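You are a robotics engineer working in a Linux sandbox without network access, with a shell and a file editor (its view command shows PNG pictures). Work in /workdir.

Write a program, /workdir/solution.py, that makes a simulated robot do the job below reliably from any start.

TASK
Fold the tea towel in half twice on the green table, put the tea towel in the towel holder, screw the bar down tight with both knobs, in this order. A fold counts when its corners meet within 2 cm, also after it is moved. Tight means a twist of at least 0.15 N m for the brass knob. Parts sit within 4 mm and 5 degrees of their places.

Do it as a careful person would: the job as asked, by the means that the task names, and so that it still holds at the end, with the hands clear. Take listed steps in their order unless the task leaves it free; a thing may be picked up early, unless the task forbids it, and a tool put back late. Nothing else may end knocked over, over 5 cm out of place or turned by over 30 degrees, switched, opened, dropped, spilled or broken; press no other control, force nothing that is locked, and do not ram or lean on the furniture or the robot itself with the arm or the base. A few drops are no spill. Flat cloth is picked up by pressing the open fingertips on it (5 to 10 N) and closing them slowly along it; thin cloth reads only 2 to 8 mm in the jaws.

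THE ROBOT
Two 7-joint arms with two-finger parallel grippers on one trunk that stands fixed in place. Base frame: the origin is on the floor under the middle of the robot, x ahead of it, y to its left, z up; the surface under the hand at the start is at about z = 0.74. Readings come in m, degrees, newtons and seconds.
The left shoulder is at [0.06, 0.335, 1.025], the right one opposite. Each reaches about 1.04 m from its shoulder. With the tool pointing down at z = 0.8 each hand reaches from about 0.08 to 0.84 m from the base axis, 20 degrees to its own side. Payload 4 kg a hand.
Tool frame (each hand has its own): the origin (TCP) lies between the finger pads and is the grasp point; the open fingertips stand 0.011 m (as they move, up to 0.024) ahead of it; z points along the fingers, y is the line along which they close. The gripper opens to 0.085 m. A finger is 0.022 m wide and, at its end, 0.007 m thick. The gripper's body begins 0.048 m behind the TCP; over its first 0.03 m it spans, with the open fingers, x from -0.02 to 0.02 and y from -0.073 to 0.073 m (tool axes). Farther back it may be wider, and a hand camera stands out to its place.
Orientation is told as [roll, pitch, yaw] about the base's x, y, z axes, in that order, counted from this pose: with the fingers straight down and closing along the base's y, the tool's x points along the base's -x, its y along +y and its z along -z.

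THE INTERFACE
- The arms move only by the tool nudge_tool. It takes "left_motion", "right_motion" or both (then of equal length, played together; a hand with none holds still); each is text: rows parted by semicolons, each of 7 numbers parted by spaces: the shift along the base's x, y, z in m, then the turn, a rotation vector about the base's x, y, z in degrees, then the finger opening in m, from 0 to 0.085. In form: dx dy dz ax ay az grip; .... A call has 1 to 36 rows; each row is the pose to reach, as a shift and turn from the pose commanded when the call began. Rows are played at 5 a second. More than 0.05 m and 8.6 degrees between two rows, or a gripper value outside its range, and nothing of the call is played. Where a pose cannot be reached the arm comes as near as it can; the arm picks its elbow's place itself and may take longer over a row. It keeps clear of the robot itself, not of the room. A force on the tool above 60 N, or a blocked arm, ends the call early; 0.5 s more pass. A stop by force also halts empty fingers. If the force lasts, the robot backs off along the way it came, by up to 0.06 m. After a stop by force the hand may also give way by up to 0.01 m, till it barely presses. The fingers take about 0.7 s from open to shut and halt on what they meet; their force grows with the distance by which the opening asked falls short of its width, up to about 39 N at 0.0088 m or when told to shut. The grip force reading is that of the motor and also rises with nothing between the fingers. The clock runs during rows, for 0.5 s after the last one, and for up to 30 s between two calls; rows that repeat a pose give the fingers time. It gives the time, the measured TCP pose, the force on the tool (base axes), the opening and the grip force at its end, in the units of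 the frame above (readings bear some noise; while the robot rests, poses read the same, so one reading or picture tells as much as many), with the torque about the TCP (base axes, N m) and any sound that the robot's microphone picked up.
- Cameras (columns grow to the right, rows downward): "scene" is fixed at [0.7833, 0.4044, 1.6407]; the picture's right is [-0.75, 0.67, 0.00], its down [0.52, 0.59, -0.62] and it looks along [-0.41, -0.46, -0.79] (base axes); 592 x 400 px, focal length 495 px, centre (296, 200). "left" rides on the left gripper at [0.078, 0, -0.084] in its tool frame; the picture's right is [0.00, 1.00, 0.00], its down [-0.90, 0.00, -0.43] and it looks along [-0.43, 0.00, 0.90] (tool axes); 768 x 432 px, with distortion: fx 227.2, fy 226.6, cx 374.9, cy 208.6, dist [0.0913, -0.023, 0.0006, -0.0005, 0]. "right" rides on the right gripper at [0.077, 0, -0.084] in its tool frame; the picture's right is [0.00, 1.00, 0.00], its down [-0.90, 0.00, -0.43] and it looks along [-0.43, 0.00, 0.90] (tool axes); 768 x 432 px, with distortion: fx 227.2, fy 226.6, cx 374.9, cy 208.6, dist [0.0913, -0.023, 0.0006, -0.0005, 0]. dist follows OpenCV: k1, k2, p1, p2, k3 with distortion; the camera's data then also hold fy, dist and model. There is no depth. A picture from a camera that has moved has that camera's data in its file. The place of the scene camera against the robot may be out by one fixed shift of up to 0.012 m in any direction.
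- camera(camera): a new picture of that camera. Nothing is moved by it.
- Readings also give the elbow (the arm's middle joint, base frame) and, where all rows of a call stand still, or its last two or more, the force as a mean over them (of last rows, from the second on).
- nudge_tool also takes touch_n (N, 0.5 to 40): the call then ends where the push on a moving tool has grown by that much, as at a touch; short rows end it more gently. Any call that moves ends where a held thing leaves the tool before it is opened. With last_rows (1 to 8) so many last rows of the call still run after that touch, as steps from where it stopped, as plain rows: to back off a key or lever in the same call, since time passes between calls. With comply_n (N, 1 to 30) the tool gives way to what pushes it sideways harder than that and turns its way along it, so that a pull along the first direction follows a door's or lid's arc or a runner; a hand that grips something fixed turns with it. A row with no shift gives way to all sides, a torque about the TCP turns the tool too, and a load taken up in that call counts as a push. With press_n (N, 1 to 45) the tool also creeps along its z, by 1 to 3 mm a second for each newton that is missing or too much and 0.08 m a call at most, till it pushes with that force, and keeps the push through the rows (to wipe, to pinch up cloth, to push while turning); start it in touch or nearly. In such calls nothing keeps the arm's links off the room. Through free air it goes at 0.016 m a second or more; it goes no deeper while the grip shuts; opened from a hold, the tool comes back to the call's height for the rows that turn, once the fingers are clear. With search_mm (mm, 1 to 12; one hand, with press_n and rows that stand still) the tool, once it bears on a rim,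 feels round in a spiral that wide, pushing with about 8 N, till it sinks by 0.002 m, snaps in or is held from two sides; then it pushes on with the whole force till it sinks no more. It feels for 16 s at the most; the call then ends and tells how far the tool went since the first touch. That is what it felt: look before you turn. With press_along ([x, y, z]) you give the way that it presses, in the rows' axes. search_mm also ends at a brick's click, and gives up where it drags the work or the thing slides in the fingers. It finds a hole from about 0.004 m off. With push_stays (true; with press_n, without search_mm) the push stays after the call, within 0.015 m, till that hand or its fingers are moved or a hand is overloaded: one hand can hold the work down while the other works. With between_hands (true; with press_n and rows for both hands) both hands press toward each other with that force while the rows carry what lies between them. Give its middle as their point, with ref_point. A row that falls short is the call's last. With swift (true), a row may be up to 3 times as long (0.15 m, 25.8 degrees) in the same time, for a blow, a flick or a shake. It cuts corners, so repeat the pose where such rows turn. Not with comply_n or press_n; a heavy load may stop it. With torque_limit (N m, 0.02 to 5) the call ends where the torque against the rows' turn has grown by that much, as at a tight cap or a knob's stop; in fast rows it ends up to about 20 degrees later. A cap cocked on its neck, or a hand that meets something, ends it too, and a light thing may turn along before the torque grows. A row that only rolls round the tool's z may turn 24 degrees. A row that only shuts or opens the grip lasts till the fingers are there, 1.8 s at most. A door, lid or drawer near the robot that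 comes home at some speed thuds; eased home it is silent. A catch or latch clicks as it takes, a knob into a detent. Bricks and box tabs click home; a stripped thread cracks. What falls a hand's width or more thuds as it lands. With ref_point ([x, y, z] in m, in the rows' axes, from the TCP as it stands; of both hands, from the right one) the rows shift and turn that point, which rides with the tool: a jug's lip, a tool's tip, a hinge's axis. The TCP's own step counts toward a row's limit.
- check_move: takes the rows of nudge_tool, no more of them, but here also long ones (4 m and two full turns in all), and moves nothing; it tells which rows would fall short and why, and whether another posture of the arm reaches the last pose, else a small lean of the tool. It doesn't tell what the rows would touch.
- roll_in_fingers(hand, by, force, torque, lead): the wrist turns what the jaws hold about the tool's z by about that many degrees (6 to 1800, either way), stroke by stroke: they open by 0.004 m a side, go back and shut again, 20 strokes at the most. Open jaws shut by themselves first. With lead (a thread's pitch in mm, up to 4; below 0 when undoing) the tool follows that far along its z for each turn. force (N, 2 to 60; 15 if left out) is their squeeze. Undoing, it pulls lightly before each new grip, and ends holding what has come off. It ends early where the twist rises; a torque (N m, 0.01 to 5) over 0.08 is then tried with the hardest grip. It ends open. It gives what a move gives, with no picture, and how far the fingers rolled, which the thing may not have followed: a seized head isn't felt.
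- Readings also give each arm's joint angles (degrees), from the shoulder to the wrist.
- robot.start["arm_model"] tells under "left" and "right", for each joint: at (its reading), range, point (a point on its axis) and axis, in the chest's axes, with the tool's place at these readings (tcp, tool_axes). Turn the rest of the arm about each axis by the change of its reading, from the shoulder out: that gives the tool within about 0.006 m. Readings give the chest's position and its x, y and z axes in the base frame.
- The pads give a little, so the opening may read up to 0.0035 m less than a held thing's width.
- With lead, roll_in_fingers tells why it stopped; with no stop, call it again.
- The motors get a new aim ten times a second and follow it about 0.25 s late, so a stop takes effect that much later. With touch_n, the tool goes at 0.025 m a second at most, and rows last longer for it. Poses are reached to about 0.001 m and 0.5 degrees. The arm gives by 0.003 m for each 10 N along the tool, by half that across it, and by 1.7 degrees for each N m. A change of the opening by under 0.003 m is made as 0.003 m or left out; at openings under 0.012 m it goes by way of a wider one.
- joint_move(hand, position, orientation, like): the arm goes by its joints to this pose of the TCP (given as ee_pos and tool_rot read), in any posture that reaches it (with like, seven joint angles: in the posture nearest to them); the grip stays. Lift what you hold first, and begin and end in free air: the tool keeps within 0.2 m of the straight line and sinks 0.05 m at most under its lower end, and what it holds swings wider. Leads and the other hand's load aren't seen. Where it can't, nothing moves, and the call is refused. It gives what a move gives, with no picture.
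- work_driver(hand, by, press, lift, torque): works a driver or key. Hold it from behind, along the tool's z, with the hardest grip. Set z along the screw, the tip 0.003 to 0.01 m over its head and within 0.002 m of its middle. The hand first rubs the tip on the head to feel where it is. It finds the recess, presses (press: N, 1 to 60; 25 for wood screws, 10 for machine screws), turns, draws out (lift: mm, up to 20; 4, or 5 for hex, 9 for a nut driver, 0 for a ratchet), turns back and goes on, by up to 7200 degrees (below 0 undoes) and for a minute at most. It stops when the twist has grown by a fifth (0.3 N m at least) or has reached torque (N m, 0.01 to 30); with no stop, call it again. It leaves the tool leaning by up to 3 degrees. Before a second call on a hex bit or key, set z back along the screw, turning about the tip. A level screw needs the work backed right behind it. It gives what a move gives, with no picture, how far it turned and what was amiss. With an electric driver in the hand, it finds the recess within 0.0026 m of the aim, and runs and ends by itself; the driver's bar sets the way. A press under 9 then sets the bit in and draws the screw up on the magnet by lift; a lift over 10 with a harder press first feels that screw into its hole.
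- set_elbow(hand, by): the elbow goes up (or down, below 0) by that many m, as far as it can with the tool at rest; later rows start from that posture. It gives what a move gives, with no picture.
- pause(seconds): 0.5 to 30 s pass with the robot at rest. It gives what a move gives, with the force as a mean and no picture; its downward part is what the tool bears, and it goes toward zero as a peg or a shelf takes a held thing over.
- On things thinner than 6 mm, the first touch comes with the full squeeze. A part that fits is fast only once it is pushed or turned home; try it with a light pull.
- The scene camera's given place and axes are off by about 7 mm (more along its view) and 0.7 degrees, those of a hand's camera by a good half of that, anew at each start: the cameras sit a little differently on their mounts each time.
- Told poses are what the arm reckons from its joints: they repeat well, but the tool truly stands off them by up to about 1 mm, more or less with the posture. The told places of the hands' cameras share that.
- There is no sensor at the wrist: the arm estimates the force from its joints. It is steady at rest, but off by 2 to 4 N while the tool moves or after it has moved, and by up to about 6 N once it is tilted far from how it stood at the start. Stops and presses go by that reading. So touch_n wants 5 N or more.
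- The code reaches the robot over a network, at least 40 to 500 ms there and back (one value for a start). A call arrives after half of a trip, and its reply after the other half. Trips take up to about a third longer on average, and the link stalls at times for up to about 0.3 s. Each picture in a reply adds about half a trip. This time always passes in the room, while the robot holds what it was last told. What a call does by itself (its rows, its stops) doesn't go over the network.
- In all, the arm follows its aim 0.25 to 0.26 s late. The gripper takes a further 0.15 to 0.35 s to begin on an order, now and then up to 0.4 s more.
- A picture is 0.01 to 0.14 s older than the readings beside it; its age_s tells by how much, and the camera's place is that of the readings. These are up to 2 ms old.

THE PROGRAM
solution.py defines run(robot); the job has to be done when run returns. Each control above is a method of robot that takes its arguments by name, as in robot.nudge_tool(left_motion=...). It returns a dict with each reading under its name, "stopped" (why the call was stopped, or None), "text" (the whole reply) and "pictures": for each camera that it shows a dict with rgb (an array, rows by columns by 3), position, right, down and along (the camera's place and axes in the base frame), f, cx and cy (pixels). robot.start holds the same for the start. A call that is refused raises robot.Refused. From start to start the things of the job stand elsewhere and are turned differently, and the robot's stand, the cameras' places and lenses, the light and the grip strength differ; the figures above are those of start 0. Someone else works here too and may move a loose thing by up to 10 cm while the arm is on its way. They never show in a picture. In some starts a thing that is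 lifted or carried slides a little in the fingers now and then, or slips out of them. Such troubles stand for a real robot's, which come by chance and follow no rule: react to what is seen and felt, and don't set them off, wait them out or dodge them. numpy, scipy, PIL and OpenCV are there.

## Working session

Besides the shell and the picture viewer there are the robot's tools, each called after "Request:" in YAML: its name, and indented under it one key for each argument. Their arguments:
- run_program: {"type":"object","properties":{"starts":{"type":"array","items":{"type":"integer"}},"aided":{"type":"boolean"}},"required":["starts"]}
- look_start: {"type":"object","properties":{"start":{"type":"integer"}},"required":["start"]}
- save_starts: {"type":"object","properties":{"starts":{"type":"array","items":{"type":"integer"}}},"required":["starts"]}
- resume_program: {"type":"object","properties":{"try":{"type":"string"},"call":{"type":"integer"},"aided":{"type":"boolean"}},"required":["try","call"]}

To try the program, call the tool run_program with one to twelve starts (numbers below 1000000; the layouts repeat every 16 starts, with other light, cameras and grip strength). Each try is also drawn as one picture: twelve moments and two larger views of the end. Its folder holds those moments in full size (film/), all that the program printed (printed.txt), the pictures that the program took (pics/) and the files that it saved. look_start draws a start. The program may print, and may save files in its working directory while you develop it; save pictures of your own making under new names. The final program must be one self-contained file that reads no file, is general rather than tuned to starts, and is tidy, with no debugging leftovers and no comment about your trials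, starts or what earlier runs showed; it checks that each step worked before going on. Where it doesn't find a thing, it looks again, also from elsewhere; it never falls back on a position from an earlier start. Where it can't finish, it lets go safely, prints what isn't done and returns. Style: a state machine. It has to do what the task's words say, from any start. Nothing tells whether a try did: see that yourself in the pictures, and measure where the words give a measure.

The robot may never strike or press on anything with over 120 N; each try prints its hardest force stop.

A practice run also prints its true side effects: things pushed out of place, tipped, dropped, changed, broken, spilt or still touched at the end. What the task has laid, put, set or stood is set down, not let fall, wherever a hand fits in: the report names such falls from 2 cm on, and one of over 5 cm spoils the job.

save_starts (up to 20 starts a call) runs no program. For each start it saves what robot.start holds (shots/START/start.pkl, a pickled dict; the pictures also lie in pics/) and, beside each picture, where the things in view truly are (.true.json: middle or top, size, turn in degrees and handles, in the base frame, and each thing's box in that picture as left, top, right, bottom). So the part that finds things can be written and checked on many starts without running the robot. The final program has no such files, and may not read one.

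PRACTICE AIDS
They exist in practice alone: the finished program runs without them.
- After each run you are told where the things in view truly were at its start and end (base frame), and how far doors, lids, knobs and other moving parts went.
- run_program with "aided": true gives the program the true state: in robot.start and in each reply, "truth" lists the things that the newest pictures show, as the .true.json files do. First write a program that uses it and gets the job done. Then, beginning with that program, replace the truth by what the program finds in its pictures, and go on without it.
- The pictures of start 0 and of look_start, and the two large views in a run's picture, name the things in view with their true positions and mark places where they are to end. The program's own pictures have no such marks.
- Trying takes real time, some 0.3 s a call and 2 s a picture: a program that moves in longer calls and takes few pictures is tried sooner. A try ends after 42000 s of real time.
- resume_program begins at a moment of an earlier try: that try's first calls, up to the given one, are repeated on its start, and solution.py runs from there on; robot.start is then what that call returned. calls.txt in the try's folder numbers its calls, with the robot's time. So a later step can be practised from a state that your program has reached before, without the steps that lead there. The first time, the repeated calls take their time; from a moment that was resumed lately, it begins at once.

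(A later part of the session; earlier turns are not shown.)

```bash
cd /workdir; cat src/d_arms.py src/e_cloth.py
```

```text
# ---------------------------------------------------------------- the arms
# A pose is (place of the TCP, orientation, opening); a path is a list of poses.

def tip_pose(tip, rot, toward=AHEAD, tilt=0.0, gap=0.0):
    """The pose that has the shut fingertips at a point and the wrist leaning one way."""
    rot = lean(rot, toward, tilt)
    return tip - TIP * rot[:, 2], rot, gap


def eye_pose(point, height, direction=AHEAD):
    """The pose that has the camera straight over a point and the TCP at a height over the table."""
    return level(point - 0.078 * direction, TABLE + height), facing(direction), WIDE


def shifted(pose, shift, gap=None):
    return pose[0] + shift, pose[1], pose[2] if gap is None else gap


def overreach(hand, pose):
    """How far the wrist would be beyond its easy reach, and the level direction back to the shoulder."""
    arm = pose[0] - HAND * pose[1][:, 2] - SHOULDER[hand]
    return max(0.0, np.hypot(*arm[:2]) - np.sqrt(ARM ** 2 - arm[2] ** 2)), -unit(level(arm))


def drawn_in(hand, pose):
    """The pose, shifted toward the shoulder until it is in easy reach."""
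    beyond, back = overreach(hand, pose)
    return shifted(pose, beyond * back)


def lean_needed(hand, pose):
    """The lean toward the shoulder, in degrees, that brings the pose into easy reach."""
    return float(np.degrees(np.arcsin(min(0.6, overreach(hand, pose)[0] / HAND))))


def turn_between(first, second):
    return Rotation.from_matrix(second @ first.T).as_rotvec(degrees=True)


class Arms:
    """Moves the hands and takes pictures with them."""
    CLEAR_HEIGHT = TABLE + 0.11

    def __init__(self, robot):
        self.robot, self.state = robot, robot.start
        self.asked = {hand: min(WIDE, self.gap(hand)) for hand in HANDS}
        self.lenses = {hand: Lens() for hand in HANDS}

    def pos(self, hand):
        return np.array(self.state[hand + '_ee_pos'], float)

    def rot(self, hand):
        return Rotation.from_euler('xyz', self.state[hand + '_tool_rot'], degrees=True).as_matrix() @ TOOL_DOWN

    def gap(self, hand):
        return float(self.state[hand + '_finger_gap'])

    def tip(self, hand):
        return self.pos(hand) + TIP * self.rot(hand)[:, 2]

    def pose(self, hand):
        return self.pos(hand), self.rot(hand), self.asked[hand]

    def holds(self, hand):
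        return self.asked[hand] == 0 and self.gap(hand) > 0.0012

    def play(self, paths, step=0.045, angle=8.0, **options):
        """Play paths together, in rows no longer than the step and angle; returns why they were stopped, if so."""
        rows = {hand: [self.pose(hand)] for hand in paths}
        for index in range(max(map(len, paths.values()))):
            legs = {hand: (rows[hand][-1], path[min(index, len(path) - 1)]) for hand, path in paths.items()}
            count = max(max(np.linalg.norm(b[0] - a[0]) / step, np.linalg.norm(turn_between(a[1], b[1])) / angle, 1)
                        for a, b in legs.values())
            for hand, (a, b) in legs.items():
                rows[hand] += [(a[0] + t * (b[0] - a[0]),
                                Rotation.from_rotvec(t * turn_between(a[1], b[1]), degrees=True).as_matrix() @ a[1],
                                a[2] + t * (b[2] - a[2])) for t in shares(int(np.ceil(count)))]
        for first in range(1, max(map(len, rows.values())), 36):
            motions = {hand + '_motion': self.as_text(hand, rows[hand][first:first + 36]) for hand in paths}
            self.state = self.robot.nudge_tool(**motions, **options)
            self.asked.update({hand: rows[hand][first:first + 36][-1][2] for hand in paths})
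            if self.state['stopped']:
                return self.state['stopped']
        return None

    def as_text(self, hand, rows):
        pos, rot = self.pos(hand), self.rot(hand)
        return '; '.join(' '.join(f'{value:.5f}' for value in (*(p - pos), *turn_between(rot, r), np.clip(g, 0, WIDE)))
                         for p, r, g in rows)

    def follow(self, paths, **options):
        """Play paths that must reach their ends."""
        stopped = self.play(paths, **options)
        if stopped:
            raise Trouble(stopped)
        for hand, path in paths.items():
            if np.linalg.norm(self.pos(hand) - path[-1][0]) > 0.012:
                raise Trouble(f'the {hand} hand fell short of its aim')

    def move(self, poses, **options):
        self.follow({hand: [pose] for hand, pose in poses.items()}, **options)

    def rise(self, hands, height=CLEAR_HEIGHT):
        low = {hand: [drawn_in(hand, shifted(self.pose(hand), UP * (height - self.pos(hand)[2])))]
               for hand in hands if self.pos(hand)[2] < height - 0.006}
        if low:
            self.follow(low, step=0.03)

    def roll(self, hand, direction):
        """Roll a hand about its fingers to face a direction, by way of the joints so that the elbow stays up."""
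        pos, now = self.pos(hand), self.rot(hand)
        by = wrapped(heading(direction) - heading(now[:, 0]))
        if abs(by) > 30:
            bearing = heading(pos - SHOULDER[hand])
            posture = [-SIDE[hand] * bearing, 35, 0, 80, 0, 65, -SIDE[hand] * wrapped(heading(direction) - bearing)]
            angles = Rotation.from_matrix(turn(now[:, 2], -by) @ now @ TOOL_DOWN).as_euler('xyz', degrees=True)
            self.state = self.robot.joint_move(hand=hand, position=pos.tolist(), orientation=angles.tolist(), like=posture)

    def travel(self, poses):
        """Go to these poses over the top of everything on the table; a hand that holds a thing keeps it."""
        self.rise([hand for hand, pose in poses.items() if distance(self.pos(hand), pose[0]) > 0.04])
        sideways = self.pos(LEFT)[1] - self.pos(RIGHT)[1]
        if len(poses) == 2 and distance(self.pos(LEFT), self.pos(RIGHT)) < 0.22 and sideways < 0.18:
            self.move({hand: shifted(self.pose(hand), SIDE[hand] * (0.2 - sideways) / 2 * LEFTWARD) for hand in HANDS})
        paths = {}
        for hand, pose in poses.items():
            self.roll(hand, pose[1][:, 0])
            pose = shifted(pose, 0, 0.0) if self.holds(hand) else pose
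            above = min(self.CLEAR_HEIGHT, self.pos(hand)[2]) - pose[0][2]
            paths[hand] = [drawn_in(hand, shifted(pose, UP * above)), pose] if above > 0.005 else [pose]
        self.follow(paths)

    def lower(self, poses, force=7):
        """Go gently to these poses; returns whether a hand met something on the way."""
        stopped = self.play({hand: [pose] for hand, pose in poses.items()}, step=0.005, touch_n=force)
        if stopped and 'left the tool' in stopped:
            raise Trouble(stopped)
        return bool(stopped)

    def press(self, hands, force, rows=7, **options):
        return self.play({hand: [self.pose(hand)] * rows for hand in hands}, press_n=force, **options)

    def jaws(self, hand, *gaps):
        return self.play({hand: [shifted(self.pose(hand), 0, gap) for gap in gaps]})

    def screw(self, hand, way, **options):
        """Turn what is between the jaws on (way 1) or off (-1) by up to five turns; returns what is told."""
        self.state = self.robot.roll_in_fingers(hand=hand, by=1800 * way, lead=THREAD_LEAD_MM * way, **options)
        self.asked[hand] = self.gap(hand)
        return self.state['text']

    def view(self, hand, picture):
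        hulls = [hull for h in HANDS for hull in hand_hulls(self.pos(h), self.rot(h), self.gap(h))]
        return View(picture, self.lenses[hand], hulls)

    def rest(self):
        self.state = self.robot.pause(seconds=0.5)

    def look(self, *hands):
        """Pictures from these hands, once the arms have come to rest."""
        self.rest()
        return [self.view(hand, self.robot.camera(camera=hand)['pictures'][hand]) for hand in hands]

    def seek(self, what, find, poses):
        """Look from these poses, then from around them, until `find` makes something of the views."""
        views, why = [], f'{what} cannot be found'
        for shift in (0, 0, 0), (-0.08, 0, 0.02), (0, 0.06, 0.04), (0.05, -0.05, 0.03), (0, 0, 0.07):
            try:
                self.travel({hand: drawn_in(hand, shifted(pose, np.array(shift))) for hand, pose in poses.items()})
                views = self.look(*poses) + views
                found = find(views)
                if found is not None:
                    return found
            except Trouble as trouble:
                why = str(trouble)
        raise Trouble(why)


# ---------------------------------------------------------------- handling cloth

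class Pinch:
    """A way to take cloth at an edge: the inner fingertip pins it, the outer one sweeps the edge up against it."""

    def __init__(self, thickness, force, most_lean, spare, least_gap):
        self.thickness, self.force, self.most_lean = thickness, force, most_lean
        self.spare, self.least_gap = spare, least_gap

    def pose(self, pin, inward, rot, gap):
        """The pose with the inner fingertip at the pin and the outer one beside the cloth, lower by its thickness."""
        tilt = min(self.most_lean, np.degrees(np.arcsin(min(1, self.thickness / (gap + 0.007)))))
        rot = lean(rot, -inward, tilt)
        outward = -rot[:, 1] * np.sign(rot[:, 1] @ inward)
        return pin + outward * gap / 2 - rot[:, 2] * reach(gap), rot, gap

    def sweep(self, arms, hand, inward, rot, gaps):
        """Poses for these openings that keep the inner fingertip where it is."""
        pos, now = arms.pos(hand), arms.rot(hand)
        start = self.pose(0, inward, rot, gaps[0])
        poses = [self.pose(0, inward, rot, max(gap, 0.006)) for gap in gaps[1:]]
        return [(pos + p - start[0], r @ start[1].T @ now, g) for p, r, g in poses]

    def take(self, arms, edges, depths, inward, rots, base=TABLE):
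        """Pinch the cloth, each hand at a depth inside its point of the edge."""
        starts = {hand: self.pose(level(edge + depths[hand] * inward, base + self.thickness), inward, rots[hand],
                                  depths[hand] + self.spare) for hand, edge in edges.items()}
        arms.move({hand: shifted(pose, 0.025 * UP) for hand, pose in starts.items()}, step=0.03)
        if arms.lower({hand: shifted(pose, 0.003 * UP) for hand, pose in starts.items()}, force=9):
            if any(arms.pos(hand)[2] > pose[0][2] + 0.009 for hand, pose in starts.items()):
                raise Trouble('something lies under the fingers')
        arms.press(edges, self.force)
        gaps = {hand: pose[2] for hand, pose in starts.items()}
        for _ in range(3):
            count = max(2, round(max(gaps.values()) / 0.004))
            paths = {}
            for hand, gap in gaps.items():
                # The jaws answer later than the arm, so their orders run ahead of it.
                steps = np.arange(2 * count + 4)
                sweep = self.sweep(arms, hand, inward, rots[hand], gap * np.maximum(1 - steps / 2 / count, 0))
                orders = gap * np.maximum(1 - (steps[1:] // 2 + 1) / count, 0)
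                paths[hand] = [shifted(pose, 0, order) for pose, order in zip(sweep, orders)]
            stopped = arms.play(paths)
            gaps = {hand: arms.gap(hand) for hand in edges}
            if not stopped:
                break
        if not all(self.least_gap < gap < 0.018 for gap in gaps.values()):
            lay_back(arms, {hand: arms.tip(hand) for hand in edges}, inward, rots)
            raise Trouble('the fingers did not get the cloth')


def lay_back(arms, pins, inward, rots):
    """Let a pinched edge go a little above its place, with the fingers pointing outward so that it springs flat."""
    def poses(gap, back=0.0):
        return {hand: [tip_pose(pin + (0.02 + back) * UP + (back - 0.006) * inward, rots[hand], inward, 25, gap)]
                for hand, pin in pins.items()}

    arms.play(poses(0.0), step=0.012)
    for gap, back in (0.05, 0.0), (0.05, 0.0), (0.05, 0.05):
        arms.play(poses(gap, back), step=0.02)


def lay_path(start, end, toward, rot, tilt, count):
    """Bring a held edge forward and down, the wrist leaning ahead more and more."""
    forward = (end - start) @ toward * toward
    return [tip_pose(start + (end - start - forward) * t + forward * (1 - (1 - t) ** 1.25), rot, toward, tilt * t)
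            for t in shares(count)]


def slip_off_path(tip, toward, rot, tilt, gap, sweep, rise):
    """Open a little, slide the lower finger out from under the edge and come upright."""
    def height(opening, angle):
        return UP * opening / 2 * np.sin(np.radians(angle))

    path = [tip_pose(tip + height(g, tilt), rot, toward, tilt, g) for g in (0.012, 0.018, gap, gap)]
    path += [tip_pose(tip + toward * sweep * t + UP * rise * t + height(gap, tilt * (1 - t)),
                      rot, toward, tilt * (1 - t), gap) for t in shares(6)]
    return path + [tip_pose(tip + toward * sweep + UP * z, rot, gap=gap) for z in (0.015, 0.04, 0.07, 0.1)]


def lift_off_path(tip, toward, rot, tilt, gap=0.034):
    """Open with the lower finger at rest, and lift straight up."""
    back = UP * np.sin(np.radians(tilt)) - toward * np.cos(np.radians(tilt))
    path = [tip_pose(tip + back * (g - 0.006) / 2, rot, toward, tilt, g) for g in (0.014, 0.022, gap, gap, gap)]
    opened = tip + back * (gap - 0.006) / 2
    path += [tip_pose(opened + UP * z, rot, toward, tilt, gap) for z in (0.006, 0.012, 0.02, 0.03, 0.045, 0.06)]
    return path + [tip_pose(tip + UP * 0.11, rot, gap=gap)]
```

```bash
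cd /workdir; sed -n 1,370p src/f_job.py
```

```text
# ---------------------------------------------------------------- the job

ONE_LAYER = Pinch(thickness=0.002, force=8, most_lean=2.5, spare=0.008, least_gap=0.0012)
TWO_LAYERS = Pinch(thickness=0.0028, force=8, most_lean=7, spare=0.008, least_gap=0.0012)
FOUR_LAYERS = Pinch(thickness=0.005, force=10, most_lean=16, spare=0.012, least_gap=0.0012)
FIRST_DEPTH, FIRST_INSET, FIRST_SHIFT, FIRST_OVER = 0.039, 0.036, 0.002, 0.004
SECOND_DEPTH = {LEFT: 0.05, RIGHT: 0.046}
SECOND_INSET = {LEFT: 0.028, RIGHT: 0.022}
SECOND_OVER = 0.008
STOW_DEPTH, STOW_SHARE, STOW_YAW = 0.030, 0.32, -7.0
NEAT, FAIR, MEETING = 0.012, 0.016, 0.02        # between corners
GRASP_HEIGHT = 0.027        # of the TCP over what a bar or knob stands on
BAR_TOP = TABLE + END_WALL + BAR_HEIGHT
TIGHT = 0.25                # N m
WORK_CENTRE, WORK_HALF = np.array([0.6, -0.08, TABLE + 0.001]), (0.32, 0.48)
STEPS = ('fold the towel once', 'fold the towel twice', 'put the towel in the holder', 'lay the bar on',
         'tighten the first knob', 'tighten the second knob')


class Job:
    """The state machine. Each state looks, acts, checks, and returns the state that comes next."""
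    MOST_STATES, MOST_TROUBLES = 60, 12

    def __init__(self, robot):
        self.arms = Arms(robot)
        self.first_views = {hand: [self.arms.view(hand, robot.start['pictures'][hand])] for hand in HANDS}
        self.steps_done, self.flaws = 0, []
        self.flat = None            # the towel as it lay at first
        self.patches = {}           # the pattern at its corners
        self.towel = None           # the towel as last seen
        self.holder = None
        self.knobs_on = []          # the ends of the holder that bear a knob
        self.park = None            # how to put away what the right hand carries

    def run(self):
        after_trouble = {self.clear_way: self.check_towel, self.fold_once: self.check_towel,
                         self.fold_twice: self.check_towel, self.stow: self.check_towel,
                         self.tighten_knob: self.take_knob_off}
        state, troubles = self.survey, 0
        for _ in range(self.MOST_STATES):
            try:
                state = state()
            except (Trouble, self.arms.robot.Refused) as trouble:
                print(f'{state.__name__}: {trouble}')
                self.let_go()
                state, troubles = after_trouble.get(state, state), troubles + 1
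            if not state or troubles == self.MOST_TROUBLES:
                break
        self.let_go()
        self.withdraw()
        undone = [*STEPS[self.steps_done:], *self.flaws]
        print('Not done: ' + '; '.join(undone) if undone else 'The job is done.')

    # ------------------------------------------------------------ states with the towel

    def survey(self):
        """Find the flat towel, calibrate the cameras on its checks and learn the pattern at its corners."""
        arms, views, self.first_views = self.arms, self.first_views, {hand: [] for hand in HANDS}

        def keep(new_views):
            for hand, view in zip(HANDS, new_views):
                views[hand].append(view)
            return Towel(Outline(new_views, WORK_CENTRE, WORK_HALF))

        arms.travel({hand: eye_pose(np.array([0.63, 0.04 + 0.13 * SIDE[hand], 0]), 0.19) for hand in HANDS})
        for hand in HANDS:
            views[hand] += arms.look(hand)
        towel = arms.seek('the towel', keep, self.overview())
        arms.travel({hand: eye_pose(towel.near[hand] + 0.03 * towel.forward + 0.03 * SIDE[hand] * towel.left, 0.11,
                                    SIDE[hand] * towel.left) for hand in HANDS})
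        for hand in HANDS:
            views[hand] += arms.look(hand)
            if not calibrate(views[hand]) and not calibrate(views[hand][1:]):
                raise Trouble(f'the views of the {hand} camera do not agree')
        views = views[LEFT][-3:] + views[RIGHT][-3:]
        self.flat = self.towel = towel = Towel(Outline(views, WORK_CENTRE, WORK_HALF))
        self.patches = {(end, hand): stripes(views, corners[hand], sign * towel.forward, -SIDE[hand] * towel.left,
                                             0.002, 0.002 + PATCH)
                        for end, corners, sign in (('near', towel.near, 1), ('far', towel.far, -1)) for hand in HANDS}
        return self.clear_way

    def check_towel(self):
        """See by its size how often the towel is folded, and whether its corners meet."""
        sizes = np.array([(1, 1), (0.5, 1), (0.5, 0.5)]) * (self.flat.length, self.flat.width)

        def find(views):
            towel = Towel(Outline(views, WORK_CENTRE, WORK_HALF))
            misfits = np.abs(sizes - (towel.length, towel.width)).max(axis=1)
            if misfits.min() > 0.05:
                raise Trouble('the towel lies in disorder')
            return towel, misfits.argmin()

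        self.towel, self.steps_done = self.arms.seek('the towel', find, self.overview())
        if self.steps_done == 1:
            for side in HANDS:
                self.neaten(side, self.patches['near', side], FAIR)
        if self.steps_done == 2:
            self.neaten(LEFT, self.patches['far', RIGHT], FAIR)
        return self.clear_way

    def clear_way(self):
        """Park a bar or a knob that lies on the towel or where the fingers and the cloth have to go."""
        towel, folds = self.towel, self.steps_done
        holder = self.find_holder() if folds == 2 else None

        def in_the_way(point):
            return towel.clearance(point) < (0.002, 0.025, 0.028)[folds] + KNOB_WIDTH / 2

        def in_the_lane(point):
            along, left = holder.local(point)
            return abs(along) < HOLDER_LENGTH / 2 and 0 < left < holder.local(towel.centre)[1]

        knobs = find_knobs(towel.outline.views, WORK_CENTRE, WORK_HALF)
        for knob in knobs:
            if in_the_way(knob) or (holder and in_the_lane(knob)):
                self.find_holder()
                self.take_knob(knob, [other for other in knobs if other is not knob])
                self.park()
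                return self.check_towel
        plan = towel.outline.plan
        if any(in_the_way(point) for point in plan.place(np.argwhere(plan.foreign() & (plan.blue > -0.3))[::9])):
            ends, holes_up = self.find_bar()
            if (any(map(in_the_way, np.linspace(*ends, 30)))
                    and self.find_holder().local(ends.mean(axis=0))[1] > HOLDER_WIDTH / 2 + 0.05):
                self.take_bar(ends, holes_up)
                self.park()
                return self.check_towel
        return (self.fold_once, self.fold_twice, self.stow)[folds]

    def fold_once(self):
        """Carry the near edge onto the far one."""
        arms, towel, depth = self.arms, self.towel, FIRST_DEPTH
        forward = towel.forward
        outward = {hand: SIDE[hand] * towel.left for hand in HANDS}
        rots = {hand: facing(outward[hand]) for hand in HANDS}
        arms.travel({hand: tip_pose(level(towel.near[hand] + 0.015 * forward - FIRST_INSET * outward[hand], TABLE + 0.05),
                                    rots[hand], gap=depth + ONE_LAYER.spare) for hand in HANDS})
        edges = {}
        for hand in HANDS:
            outline = Outline(arms.look(hand), level(towel.near[hand], TABLE + 0.001), (0.12, 0.12))
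            corner = outline.corner(-forward, outward[hand])
            if distance(corner, towel.near[hand]) > 0.012:
                raise Trouble('the towel has moved')
            edges[hand] = corner - FIRST_INSET * outward[hand]
        ONE_LAYER.take(arms, edges, dict.fromkeys(HANDS, depth), forward, rots)

        # The lift draws the towel toward the robot and away from the loose parts.
        height = towel.length / 2 - depth + 0.02
        rise = [-0.063 * t * t * forward + 0.03 * min(1, 1.5 * t) * towel.left + height * t * UP for t in shares(12)]
        rises = {hand: [level(arms.tip(hand), TABLE) + shift for shift in rise] for hand in HANDS}
        below = self.lift_edge(rises, forward, outward, rots, towel.length / 2)
        ends = {hand: level(below[hand] - (depth - FIRST_OVER) * forward - FIRST_INSET * outward[hand]
                            + FIRST_SHIFT * towel.left, TABLE + 0.008) for hand in HANDS}
        arms.play({hand: lay_path(arms.tip(hand), ends[hand], forward, rots[hand], 17, 16) for hand in HANDS})
        arms.play({hand: slip_off_path(arms.tip(hand), forward, rots[hand], 17, 0.024, 0.04, 0.004) for hand in HANDS})
        return self.check_towel

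    def fold_twice(self):
        """Carry the right edge onto the left one; the left hand takes its far end."""
        arms, towel = self.arms, self.towel
        toward = towel.left
        outward = {LEFT: towel.forward, RIGHT: -towel.forward}
        rots = dict.fromkeys(HANDS, facing(towel.forward))
        corners = {LEFT: towel.far[RIGHT], RIGHT: towel.near[RIGHT]}
        hover = {hand: tip_pose(level(corners[hand] - SECOND_INSET[hand] * outward[hand] - 0.04 * towel.forward
                                      + 0.015 * toward, TABLE + 0.06), rots[hand], gap=WIDE) for hand in HANDS}
        arms.travel({LEFT: shifted(hover[LEFT], 0.2 * toward + 0.04 * UP), RIGHT: hover[RIGHT]})
        arms.move(hover)
        edges = {}
        for hand in HANDS:
            outline = Outline(arms.look(hand), level(corners[hand], TABLE + 0.002), (0.12, 0.12))
            corner = outline.corner(outward[hand], -toward)
            if distance(corner, corners[hand]) > 0.015:
                raise Trouble('the towel has moved')
            edges[hand] = outline.edge(corner - SECOND_INSET[hand] * outward[hand], -toward)[0]
        TWO_LAYERS.take(arms, edges, SECOND_DEPTH, toward, rots)

        pins = {hand: arms.tip(hand) for hand in HANDS}
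        rises = {hand: [level(pins[hand], TABLE) - 0.045 * t * toward
                        + (towel.width / 2 - SECOND_DEPTH[hand] + 0.012) * t * UP for t in shares(9)] for hand in HANDS}
        arms.play({hand: [tip_pose(tip, rots[hand]) for tip in rises[hand][:3]] for hand in HANDS})
        if self.left_behind(LEFT, toward) > 0.018:
            lay_back(arms, pins, toward, rots)
            raise Trouble('the lower layer did not come along')
        below = self.lift_edge({hand: rises[hand][3:] for hand in HANDS}, toward, outward, rots, towel.width / 2)
        ends = {hand: level(below[hand] - (SECOND_DEPTH[hand] - SECOND_OVER) * toward
                            - SECOND_INSET[hand] * outward[hand], TABLE + 0.011) for hand in HANDS}
        # The hands keep their distance, so that the edge is neither stretched nor slack.
        span = (arms.tip(LEFT) - arms.tip(RIGHT)) @ towel.forward
        ends[RIGHT] += ((ends[LEFT] - ends[RIGHT]) @ towel.forward - span) * towel.forward
        arms.play({hand: lay_path(arms.tip(hand), ends[hand], toward, rots[hand], 22, 12) for hand in HANDS})
        arms.play({hand: lift_off_path(arms.tip(hand), toward, rots[hand], 22) for hand in HANDS})
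        return self.check_towel

    def stow(self):
        """Take the folded towel at its crease and draw it over the holder's side wall into the tray."""
        arms, towel, holder = self.arms, self.towel, self.holder
        crease = towel.near[RIGHT] + STOW_SHARE * (towel.far[RIGHT] - towel.near[RIGHT])
        in_tray = holder.local(crease)[1] < TRAY_WIDTH / 2
        base, rot = TABLE + TRAY_FLOOR * in_tray, facing(towel.forward)
        arms.travel({LEFT: eye_pose(level(crease) + 0.02 * AHEAD + 0.24 * LEFTWARD, 0.24),
                     RIGHT: tip_pose(level(crease - 0.04 * towel.forward, base + 0.065), rot, gap=WIDE)})
        outline = Outline(arms.look(RIGHT), level(crease, base + 0.003), (0.12, 0.12), in_tray)
        edge = outline.edge(crease, -towel.left, -0.025, 0.025)[0]
        if distance(edge, crease) > 0.02:
            raise Trouble('the towel has moved')
        FOUR_LAYERS.take(arms, {RIGHT: edge}, {RIGHT: STOW_DEPTH}, towel.left, {RIGHT: rot}, base)

        start = arms.tip(RIGHT)
        along = holder.local(start)[0] - holder.local(towel.centre)[0]
        left, yaw = holder.local(start)[1] - 0.05 * (not in_tray), STOW_YAW

        def carry(left, height, tilt):
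            forward = turn(UP, yaw) @ holder.forward
            return tip_pose(holder.at(along, left, TABLE + height), facing(forward), -left_of(forward), tilt)

        def trailing_edge(height):
            """Where the edge that trails behind the fingers lies on the holder's axes, and how far askew."""
            def find(views):
                outline = Outline(views, level(expected, TABLE + height), (0.2, 0.12))
                forward = outline.forward()
                return Part(*[outline.corner(end * forward, left_of(forward)) for end in (-1, 1)])

            expected = holder.at(0, holder.local(arms.tip(RIGHT))[1] + towel.width - STOW_DEPTH)
            found = arms.seek('the edge of the towel', find,
                              {LEFT: eye_pose(expected + 0.05 * AHEAD + 0.07 * LEFTWARD, 0.24)})
            return holder.local(found.centre), heading(found.forward) - heading(holder.forward)

        lifted = holder.at(along, left, start[2] + 0.055)
        arms.follow({RIGHT: [tip_pose(start + (lifted - start) * t, rot, -towel.left, 16 + 14 * t) for t in shares(8)]})
        arms.move({RIGHT: carry(min(left, TRAY_WIDTH / 2), 0.06, 30)}, step=0.015)
        middle, askew = trailing_edge(0.012)
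        yaw = np.clip(yaw - askew, -22, 10)
        along += np.clip(-middle[0] - 0.002 * askew, -0.02, 0.02)
        now = holder.local(arms.tip(RIGHT))[1]
        left = min(now, max(-0.065, now + 0.078 - middle[1]) + 0.03)
        arms.move({RIGHT: carry(max(left, min(0.035, now)), 0.055, 30)}, step=0.012)
        arms.move({RIGHT: carry(left, 0.035, 25)}, step=0.01)
        middle, askew = trailing_edge(0.018)
        yaw = np.clip(yaw - askew, -22, 10)
        arms.play({RIGHT: [carry(max(-0.085, left + min(0, 0.073 - middle[1])), 0.026, 25)]}, step=0.008)
        forward = turn(UP, yaw) @ holder.forward
        arms.play({RIGHT: slip_off_path(arms.tip(RIGHT), -left_of(forward), facing(forward), 25, 0.02, 0.006, 0.008)})
        return self.check_stowed

    def check_stowed(self):
        """See that the towel lies inside the holder's walls, and stroke back what the move has shifted."""
        arms, holder = self.arms, self.find_holder()

        def find(views):
            return Towel(Outline(views, holder.at(z=TABLE + TRAY_FLOOR + 0.002), (0.22, 0.24), in_tray=True))

        self.towel = arms.seek('the towel', find, {RIGHT: eye_pose(holder.at(0.07), 0.19, holder.forward)})
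        if np.max(np.abs([holder.local(corner) for corner in self.towel.corners])
                  - (TRAY_LENGTH / 2, TRAY_WIDTH / 2)) > 0.01:
            return self.stow
        self.steps_done = 3
        if self.neaten(LEFT, self.patches['far', RIGHT], NEAT) > MEETING:
            self.flaws.append('keep the corners of the towel together')
        return self.lay_bar

    # ------------------------------------------------------------ states with the bar and the knobs

    def lay_bar(self):
        """Put the bar over both studs."""
        arms = self.arms
        holder = self.find_holder()
        ends, holes_up = self.find_bar()
        if self.room_beside(ends) < 0.017:
            self.draw_out(ends)
            return self.lay_bar
        bias = self.take_bar(ends, holes_up)
        if not holes_up or arms.gap(RIGHT) < BAR_WIDTH - 0.003:
            self.lay_bar_flat()
            return self.lay_bar
        top, seat = TABLE + STUD_TOP + GRASP_HEIGHT, TABLE + END_WALL + GRASP_HEIGHT
        arms.travel({RIGHT: (holder.at(z=top + 0.018), facing(holder.forward), 0.0)})
        held = self.bar_in_hand(bias)
        # The hand goes where the bar, as it sits in the fingers, is level over the studs.
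        rot = turn(holder.left, held['rise']) @ facing(holder.forward)
        top, seat = top + max(0, held['drop']), seat + max(0, held['drop'])
        arms.move({RIGHT: (holder.at(-held['slide'], 0, top + 0.006), rot, 0.0)})
        arms.lower({RIGHT: (level(arms.pos(RIGHT), seat - 0.008), rot, 0.0)})
        for _ in range(2):
            if arms.pos(RIGHT)[2] > seat + 0.004:
                arms.press([RIGHT], 8, search_mm=5)
                arms.lower({RIGHT: (level(arms.pos(RIGHT), seat - 0.008), arms.rot(RIGHT), 0.0)}, force=10)
        if not arms.holds(RIGHT) or arms.pos(RIGHT)[2] > seat + 0.008:
            raise Trouble('the bar did not go over the studs')
        self.release()
        if self.feel_top(holder.at(z=BAR_TOP), facing(holder.forward), 0.02) > BAR_TOP + 0.003:
            raise Trouble('the bar does not lie on the holder')
        self.steps_done = 4
        return self.set_knob

    def set_knob(self):
        """Set a knob on the next free stud."""
        arms, end = self.arms, 1 if self.knobs_on else -1
        if not self.bar_is_on(self.find_holder()) and not self.knobs_on:
            self.steps_done = 3
            return self.lay_bar
        if self.take_knob(*self.find_loose_knobs()):
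            self.tip_knob_over()
            return self.set_knob
        arms.travel({RIGHT: eye_pose(self.holder.at(end * STUD_SPAN / 2), 0.115, -LEFTWARD)})
        self.check_grip()
        self.hold_down(-end)
        stud = self.find_end(end, self.holder)
        top = TABLE + STUD_TOP + GRASP_HEIGHT
        above = level(stud, top + 0.006), facing(-LEFTWARD), 0.0
        arms.follow({RIGHT: [shifted(above, 0.012 * UP), above, above]}, step=0.03)
        self.check_grip()
        arms.lower({RIGHT: shifted(above, -0.02 * UP)}, force=5)
        if arms.pos(RIGHT)[2] > top - 0.003:
            arms.press([RIGHT], 8, search_mm=6)
        self.check_grip()
        if distance(arms.pos(RIGHT), stud) > 0.007 or not 0.002 < top - arms.pos(RIGHT)[2] < 0.011:
            raise Trouble('the knob did not go onto the stud')
        self.park = None
        self.knobs_on.append(end)
        return self.tighten_knob

    def tighten_knob(self):
        """Screw the held knob down while the left hand keeps the holder from turning."""
        arms = self.arms
        for _ in range(4):
            told = arms.screw(RIGHT, 1, force=15, torque=TIGHT)
            tight = 'twist at the wrist rose' in told
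            if tight or 'nothing' in told:
                break
        seated = level(arms.pos(RIGHT), BAR_TOP + KNOB_HEIGHT)
        self.release()
        if not tight or self.feel_top(seated, arms.rot(RIGHT), 0.015) > seated[2] + 0.003:
            raise Trouble('the knob is not down tight')
        arms.rise(HANDS)
        self.steps_done = 4 + len(self.knobs_on)
        return self.set_knob if len(self.knobs_on) < 2 else None

    def take_knob_off(self):
        """Undo the knob that did not go down tight, so that it can be set anew."""
        arms, end, rot = self.arms, self.knobs_on[-1], facing(AHEAD)
        try:
            knob = self.find_holder().at(end * STUD_SPAN / 2, 0, BAR_TOP + GRASP_HEIGHT + 0.002)
        except Trouble:
            self.knobs_on.pop()
            return self.set_knob
        self.hold_down(-end)
        arms.travel({RIGHT: (knob + 0.025 * UP, rot, 0.04)})
        arms.lower({RIGHT: (knob, rot, 0.04)})
        for _ in range(3):
            arms.screw(RIGHT, -1, force=30)
            if arms.gap(RIGHT) < KNOB_WIDTH + 0.002:
                break
        else:
            raise Trouble('the knob does not come off')
        self.knobs_on.pop()
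        arms.jaws(RIGHT, 0, 0)
        self.park = lambda: self.park_knob(rot)
        arms.rise(HANDS)
        self.park()
        return self.set_knob

    # ------------------------------------------------------------ looking

    @staticmethod
    def overview():
        """Poses from which the two cameras together see the whole work area."""
        return {LEFT: eye_pose(np.array([0.58, 0.26, 0]), 0.21, LEFTWARD),
```

```bash
cd /workdir; sed -n 371,720p src/f_job.py
```

```text
                RIGHT: eye_pose(np.array([0.58, -0.14, 0]), 0.21, -LEFTWARD)}

    @staticmethod
    def aside():
        """Where the left hand waits while the right one works."""
        return eye_pose(np.array([0.56, 0.24, 0]), 0.2)

    def make_room(self):
        if self.arms.pos(LEFT)[1] < 0.2:
            self.arms.travel({LEFT: self.aside()})

    def find_holder(self):
        self.make_room()
        rough = self.arms.seek('the holder', lambda views: find_holder(views, WORK_CENTRE, WORK_HALF),
                               {RIGHT: eye_pose(np.array([0.53, -0.32, 0]), 0.22, -LEFTWARD)})
        holder = Part(*[self.find_end(end, rough) for end in (-1, 1)])
        if abs(holder.span - STUD_SPAN) > 0.005:
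            raise Trouble('the studs do not show where they should')
        self.holder = holder
        return holder

    def find_end(self, end, holder):
        """The stud at one end of the holder, or the knob on it, seen from straight above."""
        def find(views):
            if end in self.knobs_on:
                return next(iter(find_knobs(views[:1], near, (0.045, 0.045), BAR_TOP)), None)
            return find_stud(views[0], near, BAR_TOP if self.steps_done > 3 else TABLE + END_WALL)

        near = holder.at(end * STUD_SPAN / 2)
        for _ in range(3):
            near = self.arms.seek('a stud', find, {RIGHT: eye_pose(near, 0.115, -LEFTWARD)})
            if distance(near, self.arms.pos(RIGHT) - 0.078 * LEFTWARD) < 0.009:
                break
        return near

    def find_bar(self):
        """The two holes in the top of the bar; if none show there, the like places on its top, and False."""
        def by_shape(views):
            return find_bar_by_shape(views[:1], WORK_CENTRE, WORK_HALF)

        arms, pose = self.arms, eye_pose(np.array([0.57, -0.22, 0]), 0.19, -LEFTWARD)
        self.make_room()
        try:
            ends = np.array(arms.seek('the bar', lambda views: find_bar(views, WORK_CENTRE, WORK_HALF), {RIGHT: pose}))
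        except Trouble:
            rough = arms.seek('the bar', by_shape, {RIGHT: pose})
            bar = arms.seek('the bar', by_shape, {RIGHT: eye_pose(rough.centre, 0.2, -LEFTWARD)})
            top = self.feel_top(bar.at(z=TABLE + BAR_HEIGHT), facing(bar.forward), 0.06)
            return np.array([bar.at(end * STUD_SPAN / 2, 0, top) for end in (-1, 1)]), False
        if ends[:, 2].max() < TABLE + BAR_HEIGHT + 0.007:
            ends[:, 2] = TABLE + BAR_HEIGHT
        return ends, True

    def room_beside(self, ends):
        """The room for a finger between the bar and the holder's left wall."""
        left = self.holder.local(ends.mean(axis=0))[1] - HOLDER_WIDTH / 2
        return left - BAR_WIDTH / 2 if left > 0 and ends[:, 2].mean() < TABLE + 0.03 else np.inf

    def bar_is_on(self, holder):
        """Whether the bar lies along the line from stud to stud."""
        def find(views):
            plan = Map(views, holder.at(z=BAR_TOP), (STUD_SPAN / 2 - 0.03, 0.006), holder.forward)
            return plan.whites().mean() < 0.03 and (plan.red > 0.2).mean() > 0.8 if plan.seen.mean() > 0.9 else None

        return self.arms.seek('the bar', find, {RIGHT: eye_pose(holder.centre, 0.17, -LEFTWARD)})

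    def bar_in_hand(self, bias):
        """How far the held bar has slid along itself, sunk, and risen at its far end."""
        arms = self.arms
        forward, middle = arms.rot(RIGHT)[:, 0], arms.pos(RIGHT) - (GRASP_HEIGHT - BAR_HEIGHT) * UP

        def find(views):
            eye, spots = views[0].place, holes_near(views[0], middle + np.outer((-0.5, 0.5), STUD_SPAN * forward))
            return None if spots is None else [eye + ray * ((middle - eye) @ left_of(forward)) / (ray @ left_of(forward))
                                               for ray in spots - bias - eye]

        near, far = arms.seek('the holes of the bar', find, {LEFT: self.watch_pose(middle)})
        slide, drop = ((near + far) / 2 - middle) @ forward, middle[2] - (near[2] + far[2]) / 2
        rise = np.degrees(np.arcsin((far[2] - near[2]) / np.linalg.norm(far - near)))
        return {'slide': slide * (abs(slide) > 0.0012), 'drop': drop * (abs(drop) > 0.003), 'rise': rise * (abs(rise) > 0.8)}

    @staticmethod
    def watch_pose(middle):
        """From here the left camera sees both ends of a bar whose middle the right hand is over."""
        return middle + 0.18 * LEFTWARD + 0.11 * UP, lean(facing(-LEFTWARD), LEFTWARD, 30), WIDE

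    def find_loose_knobs(self):
        """Of the knobs that are not on a stud, the one nearest to the place for tipping, and any other."""
        def find(views):
            eye = views[0].place
            fitted = [self.holder.at(end * STUD_SPAN / 2, 0, BAR_TOP + KNOB_HEIGHT / 2) for end in self.knobs_on]
            fitted = [eye + (knob - eye) * (eye[2] - TABLE - KNOB_HEIGHT / 2) / (eye[2] - knob[2]) for knob in fitted]
            knobs = [knob for knob in find_knobs(views[:1], WORK_CENTRE, WORK_HALF)
                     if all(distance(knob, other) > 0.015 for other in fitted)]
            knobs.sort(key=lambda knob: distance(knob, self.tipping_place()))
            return (knobs[0], knobs[1:]) if knobs else None

        self.make_room()
        return self.arms.seek('a knob', find, {RIGHT: eye_pose(np.array([0.69, -0.28, 0]), 0.22, -LEFTWARD)})

    # ------------------------------------------------------------ steps with the towel

    def lift_edge(self, rises, toward, outward, rots, span):
        """Lift a pinched edge and bring it over the table again; returns the corners that it is to meet."""
        arms = self.arms
        try:
            arms.follow({hand: [tip_pose(tip, rots[hand]) for tip in rise + [rise[-1] + 0.07 * t * toward for t in shares(4)]]
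                         for hand, rise in rises.items()})
            if not all(arms.holds(hand) for hand in HANDS):
                raise Trouble('the cloth slipped from the fingers')
            return {hand: Outline(arms.look(hand), level(arms.tip(hand) + 0.85 * span * toward + 0.02 * outward[hand],
                                                         TABLE + 0.001), (0.14, 0.14)).corner(toward, outward[hand])
                    for hand in HANDS}
        except Trouble:
            arms.play({hand: [tip_pose(level(arms.tip(hand), TABLE + 0.006) - 0.9 * (arms.tip(hand)[2] - TABLE) * toward,
                                       rots[hand])] for hand in HANDS}, step=0.02)
            raise

    def left_behind(self, hand, toward):
        """How far the cloth reaches out on the table from the fingertips that have lifted its edge."""
        tip = self.arms.tip(hand)
        points = Outline(self.arms.look(hand), level(tip, TABLE + 0.001), (0.14, 0.14)).points - tip
        return -np.sort(points[points @ self.towel.forward > -0.01] @ toward)[10]

    def neaten(self, side, patch, limit):
        """Stroke the top layer until its far corner on one side lies on the outer one; returns how far off it is."""
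        arms, towel = self.arms, self.towel
        forward, outward, corner = towel.forward, SIDE[side] * towel.left, towel.far[side]
        in_tray, rot = self.steps_done > 2, facing(forward)
        hand = LEFT if corner[1] > 0.1 else RIGHT
        if hand == RIGHT:
            self.make_room()

        def measure(views):
            outer = Outline(views, corner - 0.04 * (forward + outward) + 0.002 * UP, (0.13, 0.13), in_tray).corner(forward, outward)
            return outer, top_corner(views, patch, outer + 0.003 * UP, -forward, -outward)

        for strokes_left in (3, 2, 1, 0):
            outer, top = arms.seek('the corners', measure, {hand: eye_pose(corner - 0.012 * (forward + outward), 0.12, forward)})
            apart = distance(top, outer)
            if apart < limit or not strokes_left:
                break
            start = level(top - 0.035 * forward - 0.03 * outward, corner[2] + 0.004)
            stroke = level(outer - top) * min(0.04, apart - 0.004) / apart
            arms.travel({hand: tip_pose(start + 0.03 * UP, rot)})
            arms.move({hand: tip_pose(start, rot)}, step=0.012)
            arms.press([hand], 3, rows=5)
            pose = arms.pose(hand)
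            arms.play({hand: [shifted(pose, stroke * t) for t in shares(8)]
                       + [shifted(pose, stroke + z * UP) for z in (0.005, 0.015, 0.035)]})
        print(f'After step {self.steps_done} the {side} corners are {1000 * apart:.0f} mm apart.')
        return apart

    # ------------------------------------------------------------ steps with the bar and the knobs

    def grasp(self, pose, park):
        """Go down around a thing, shut on it and lift it."""
        arms = self.arms
        if arms.lower({RIGHT: pose}) and arms.pos(RIGHT)[2] > pose[0][2] + 0.004:
            raise Trouble('the fingers met something on the way down')
        arms.jaws(RIGHT, 0.03, 0.021, 0.014, 0, 0)
        if not BAR_HEIGHT - 0.004 < arms.gap(RIGHT) < KNOB_WIDTH + 0.004:
            arms.jaws(RIGHT, *[pose[2]] * 3)
            raise Trouble('the fingers did not close on the part')
        self.park = park
        arms.rise([RIGHT])

    def check_grip(self):
        if not self.arms.holds(RIGHT):
            raise Trouble('the part slipped from the fingers')

    def release(self):
        self.park = None
        self.arms.jaws(RIGHT, 0.034, 0.036, 0.036)
        self.arms.rise([RIGHT], TABLE + 0.115)

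    def set_down(self, point, rot):
        arms = self.arms
        arms.rise([RIGHT])
        arms.travel({RIGHT: (level(point, TABLE + GRASP_HEIGHT + 0.025), rot, 0.0)})
        arms.lower({RIGHT: (level(point, TABLE + GRASP_HEIGHT - 0.004), rot, 0.0)})
        self.release()

    def take_bar(self, ends, holes_up):
        """Take the bar at its middle; returns how differently the left camera places it."""
        arms, bar, again = self.arms, Part(*ends), ends
        rot = lean(facing(bar.forward), bar.forward, np.degrees(np.arcsin((ends[0, 2] - ends[1, 2]) / STUD_SPAN)))
        aside = np.clip(0.022 - self.room_beside(ends), 0, 0.004) * bar.left
        pose = bar.centre + aside - (GRASP_HEIGHT - BAR_HEIGHT + 0.003 * (not holes_up)) * rot[:, 2], rot, 0.036
        arms.travel({RIGHT: shifted(pose, 0.03 * UP)})
        if holes_up:
            arms.travel({LEFT: self.watch_pose(bar.centre)})
            again = holes_near(arms.look(LEFT)[0], ends)
            if again is None or max(map(distance, again, ends)) > 0.008:
                raise Trouble('the bar has moved')
        self.grasp(pose, self.park_bar)
        return again.mean(axis=0) - bar.centre

    def park_bar(self):
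        self.make_room()
        self.set_down(self.holder.at(0, HOLDER_WIDTH / 2 + 0.04), facing(self.holder.forward))

    def draw_out(self, ends):
        """Draw the bar away from the holder's wall with the fingertips on its top."""
        arms, bar = self.arms, Part(*ends)
        self.feel_top(bar.centre, facing(bar.forward), 0.02)
        arms.press([RIGHT], 6, rows=5)
        arms.play({RIGHT: [shifted(arms.pose(RIGHT), 0.025 * self.holder.left)]}, step=0.004)
        arms.rise([RIGHT])

    def lay_bar_flat(self):
        """Put the held bar on the free table; if it is on its side, tip it past its edge so that it lies down."""
        arms, left = self.arms, self.holder.left
        spot, rot = self.holder.at(0.03, HOLDER_WIDTH / 2 + 0.11), facing(self.holder.forward)
        self.make_room()
        if arms.gap(RIGHT) > BAR_WIDTH - 0.003:
            return self.set_down(spot, rot)
        arms.travel({RIGHT: tip_pose(spot + 0.04 * UP, rot)})
        arms.move({RIGHT: tip_pose(spot + 0.03 * UP, rot, -left, 48)})
        arms.lower({RIGHT: tip_pose(spot + 0.004 * UP, rot, -left, 48)}, force=5)
        self.park = None
        pose = arms.pose(RIGHT)
        upper = pose[1][:, 1] * np.sign(pose[1][2, 1])
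        opened = shifted(pose, 0.014 * upper + 0.002 * UP, 0.044)
        arms.play({RIGHT: [shifted(pose, 0.007 * upper + 0.001 * UP, 0.03), opened, opened, opened]})
        arms.move({RIGHT: shifted(opened, -0.045 * left)})
        arms.move({RIGHT: tip_pose(spot - 0.045 * left + 0.09 * UP, rot, gap=0.044)})

    def take_knob(self, knob, others):
        """Take a knob across its width, with its top toward the camera if it lies; returns its tilt."""
        arms, holder = self.arms, self.holder
        base = TABLE + (TRAY_FLOOR + 0.006) * np.all(np.abs(holder.local(knob)) < (TRAY_LENGTH / 2, TRAY_WIDTH / 2))

        def find(views):
            return min(find_knobs(views[:1], knob, (0.13, 0.13), base), key=lambda k: distance(k, knob), default=None)

        def room(direction):
            """How free the two fingers are, with a little liking for the plain way round."""
            def fingers(out):
                return [knob + side * out * left_of(direction) + along * direction
                        for side in (-1, 1) for along in (-0.01, 0.01)]

            gaps = [distance(finger, other) - KNOB_WIDTH / 2 for finger in fingers(0.025) for other in others]
            gaps += [abs(holder.local(finger)[1]) - BAR_WIDTH / 2 - 0.007
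                     for finger in fingers(0.023) + fingers(0.036) if base > TABLE]
            gaps += [abs((np.abs(holder.local(finger)) - (STUD_SPAN / 2, HOLDER_WIDTH / 2)).max()) - 0.007
                     for finger in fingers(0.023) + fingers(0.036)]
            return min(*gaps, 0.016) - 0.00002 * abs(heading(direction))

        knob = arms.seek('the knob', find, {RIGHT: eye_pose(knob, 0.115)})
        arms.travel({RIGHT: drawn_in(RIGHT, eye_pose(knob, 0.1))})
        tilt, toward = knob_lie(arms.look(RIGHT)[0], knob)
        bearing = heading(knob - SHOULDER[RIGHT])
        direction = turn(UP, bearing + np.clip(wrapped(heading(toward) - bearing), -160, 160)) @ AHEAD
        if tilt % 180 == 0 or room(direction) < 0:
            direction = max((turn(UP, angle) @ AHEAD for angle in range(-90, 76, 15)), key=room)
        pose = level(knob, base + GRASP_HEIGHT), facing(direction), 0.04
        slant, back = lean_needed(RIGHT, pose), overreach(RIGHT, pose)[1]
        if slant > 1.3:
            pose = pose[0], lean(facing(-back), back, slant + 4), 0.04
        arms.travel({RIGHT: shifted(pose, 0.024 * UP)})
        again = find(arms.look(RIGHT))
        if again is None or distance(again, knob) > 0.005:
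            raise Trouble('the knob has moved')
        self.grasp(pose, lambda: self.park_knob(pose[1]))
        if slant > 1.3:
            raise Trouble('the knob stood too far away to be taken upright')
        return tilt

    def tipping_place(self):
        return self.holder.at(0.12, HOLDER_WIDTH / 2 + 0.08)

    def tip_knob_over(self):
        """Let the held knob down on the free table with its far side turned up, so that it settles a quarter turn on."""
        arms, spot, rot = self.arms, self.tipping_place(), facing(AHEAD)
        arms.travel({RIGHT: tip_pose(spot + 0.04 * UP, rot)})
        arms.move({RIGHT: tip_pose(spot + 0.03 * UP, rot, -AHEAD, 66)})
        arms.lower({RIGHT: tip_pose(spot + 0.006 * UP, rot, -AHEAD, 66)}, force=6)
        self.park = None
        arms.jaws(RIGHT, 0.03, 0.04, 0.04, 0.04)
        arms.move({RIGHT: tip_pose(spot + 0.05 * UP, rot, -AHEAD, 66, 0.04)}, step=0.02)
        arms.move({RIGHT: tip_pose(spot + 0.09 * UP, rot, gap=0.04)})

    def park_knob(self, rot):
        """Put the knob on a free place beyond the holder's far end, with the hand turned as it took it."""
        arms = self.arms
        places = [self.holder.at(HOLDER_LENGTH / 2 + 0.06, left) for left in (0.0, 0.07, -0.06)]
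        self.make_room()
        arms.travel({RIGHT: drawn_in(RIGHT, eye_pose(places[2], 0.16, -LEFTWARD))})
        taken = find_knobs(arms.look(RIGHT), places[0], (0.1, 0.15))
        self.set_down(max(places, key=lambda place: min([distance(place, knob) for knob in taken] + [0.06])), rot)

    def hold_down(self, end):
        """Press on an end wall of the holder with the left hand, and keep pressing."""
        arms = self.arms
        spot = self.holder.at(end * STUD_SPAN / 2, HOLDER_WIDTH / 2 - 0.025, TABLE + END_WALL)
        upright = tip_pose(spot, facing(self.holder.forward))
        pose = tip_pose(spot, upright[1], overreach(LEFT, upright)[1], max(20, lean_needed(LEFT, upright) + 6))
        arms.travel({LEFT: shifted(pose, 0.015 * UP)})
        if not arms.lower({LEFT: shifted(pose, -0.004 * UP)}, force=6):
            raise Trouble('the left hand missed the holder')
        arms.press([LEFT], 12, press_along=[0, 0, -1], push_stays=True)

    def feel_top(self, point, rot, above):
        """The height at which the shut fingers, coming down from this far above a point, touch something."""
        arms = self.arms
        arms.rise([RIGHT])
        arms.jaws(RIGHT, 0, 0, 0)
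        arms.travel({RIGHT: tip_pose(point + above * UP, rot)})
        arms.lower({RIGHT: tip_pose(point - 0.005 * UP, rot)}, force=6)
        return arms.tip(RIGHT)[2]

    # ------------------------------------------------------------ ending

    def let_go(self):
        """Set down whatever the hands hold, open them and lift them clear."""
        arms = self.arms
        arms.rest()
        for hand in HANDS:
            try:
                if hand == RIGHT and self.park and arms.holds(hand):
                    self.park()
                if arms.holds(hand):
                    arms.lower({hand: shifted(arms.pose(hand), UP * (TABLE + 0.004 - arms.tip(hand)[2]))})
                    arms.jaws(hand, *[arms.gap(hand) + 0.014] * 4)
                arms.rise([hand], TABLE + 0.12)
            except (Trouble, arms.robot.Refused) as trouble:
                print(f'letting go: {trouble}')
        self.park = None

    def withdraw(self):
        try:
            self.arms.travel({LEFT: self.aside(), RIGHT: eye_pose(np.array([0.56, -0.24, 0]), 0.22)})
        except (Trouble, self.arms.robot.Refused) as trouble:
            print(f'withdrawing: {trouble}')


def run(robot):
    Job(robot).run()
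```

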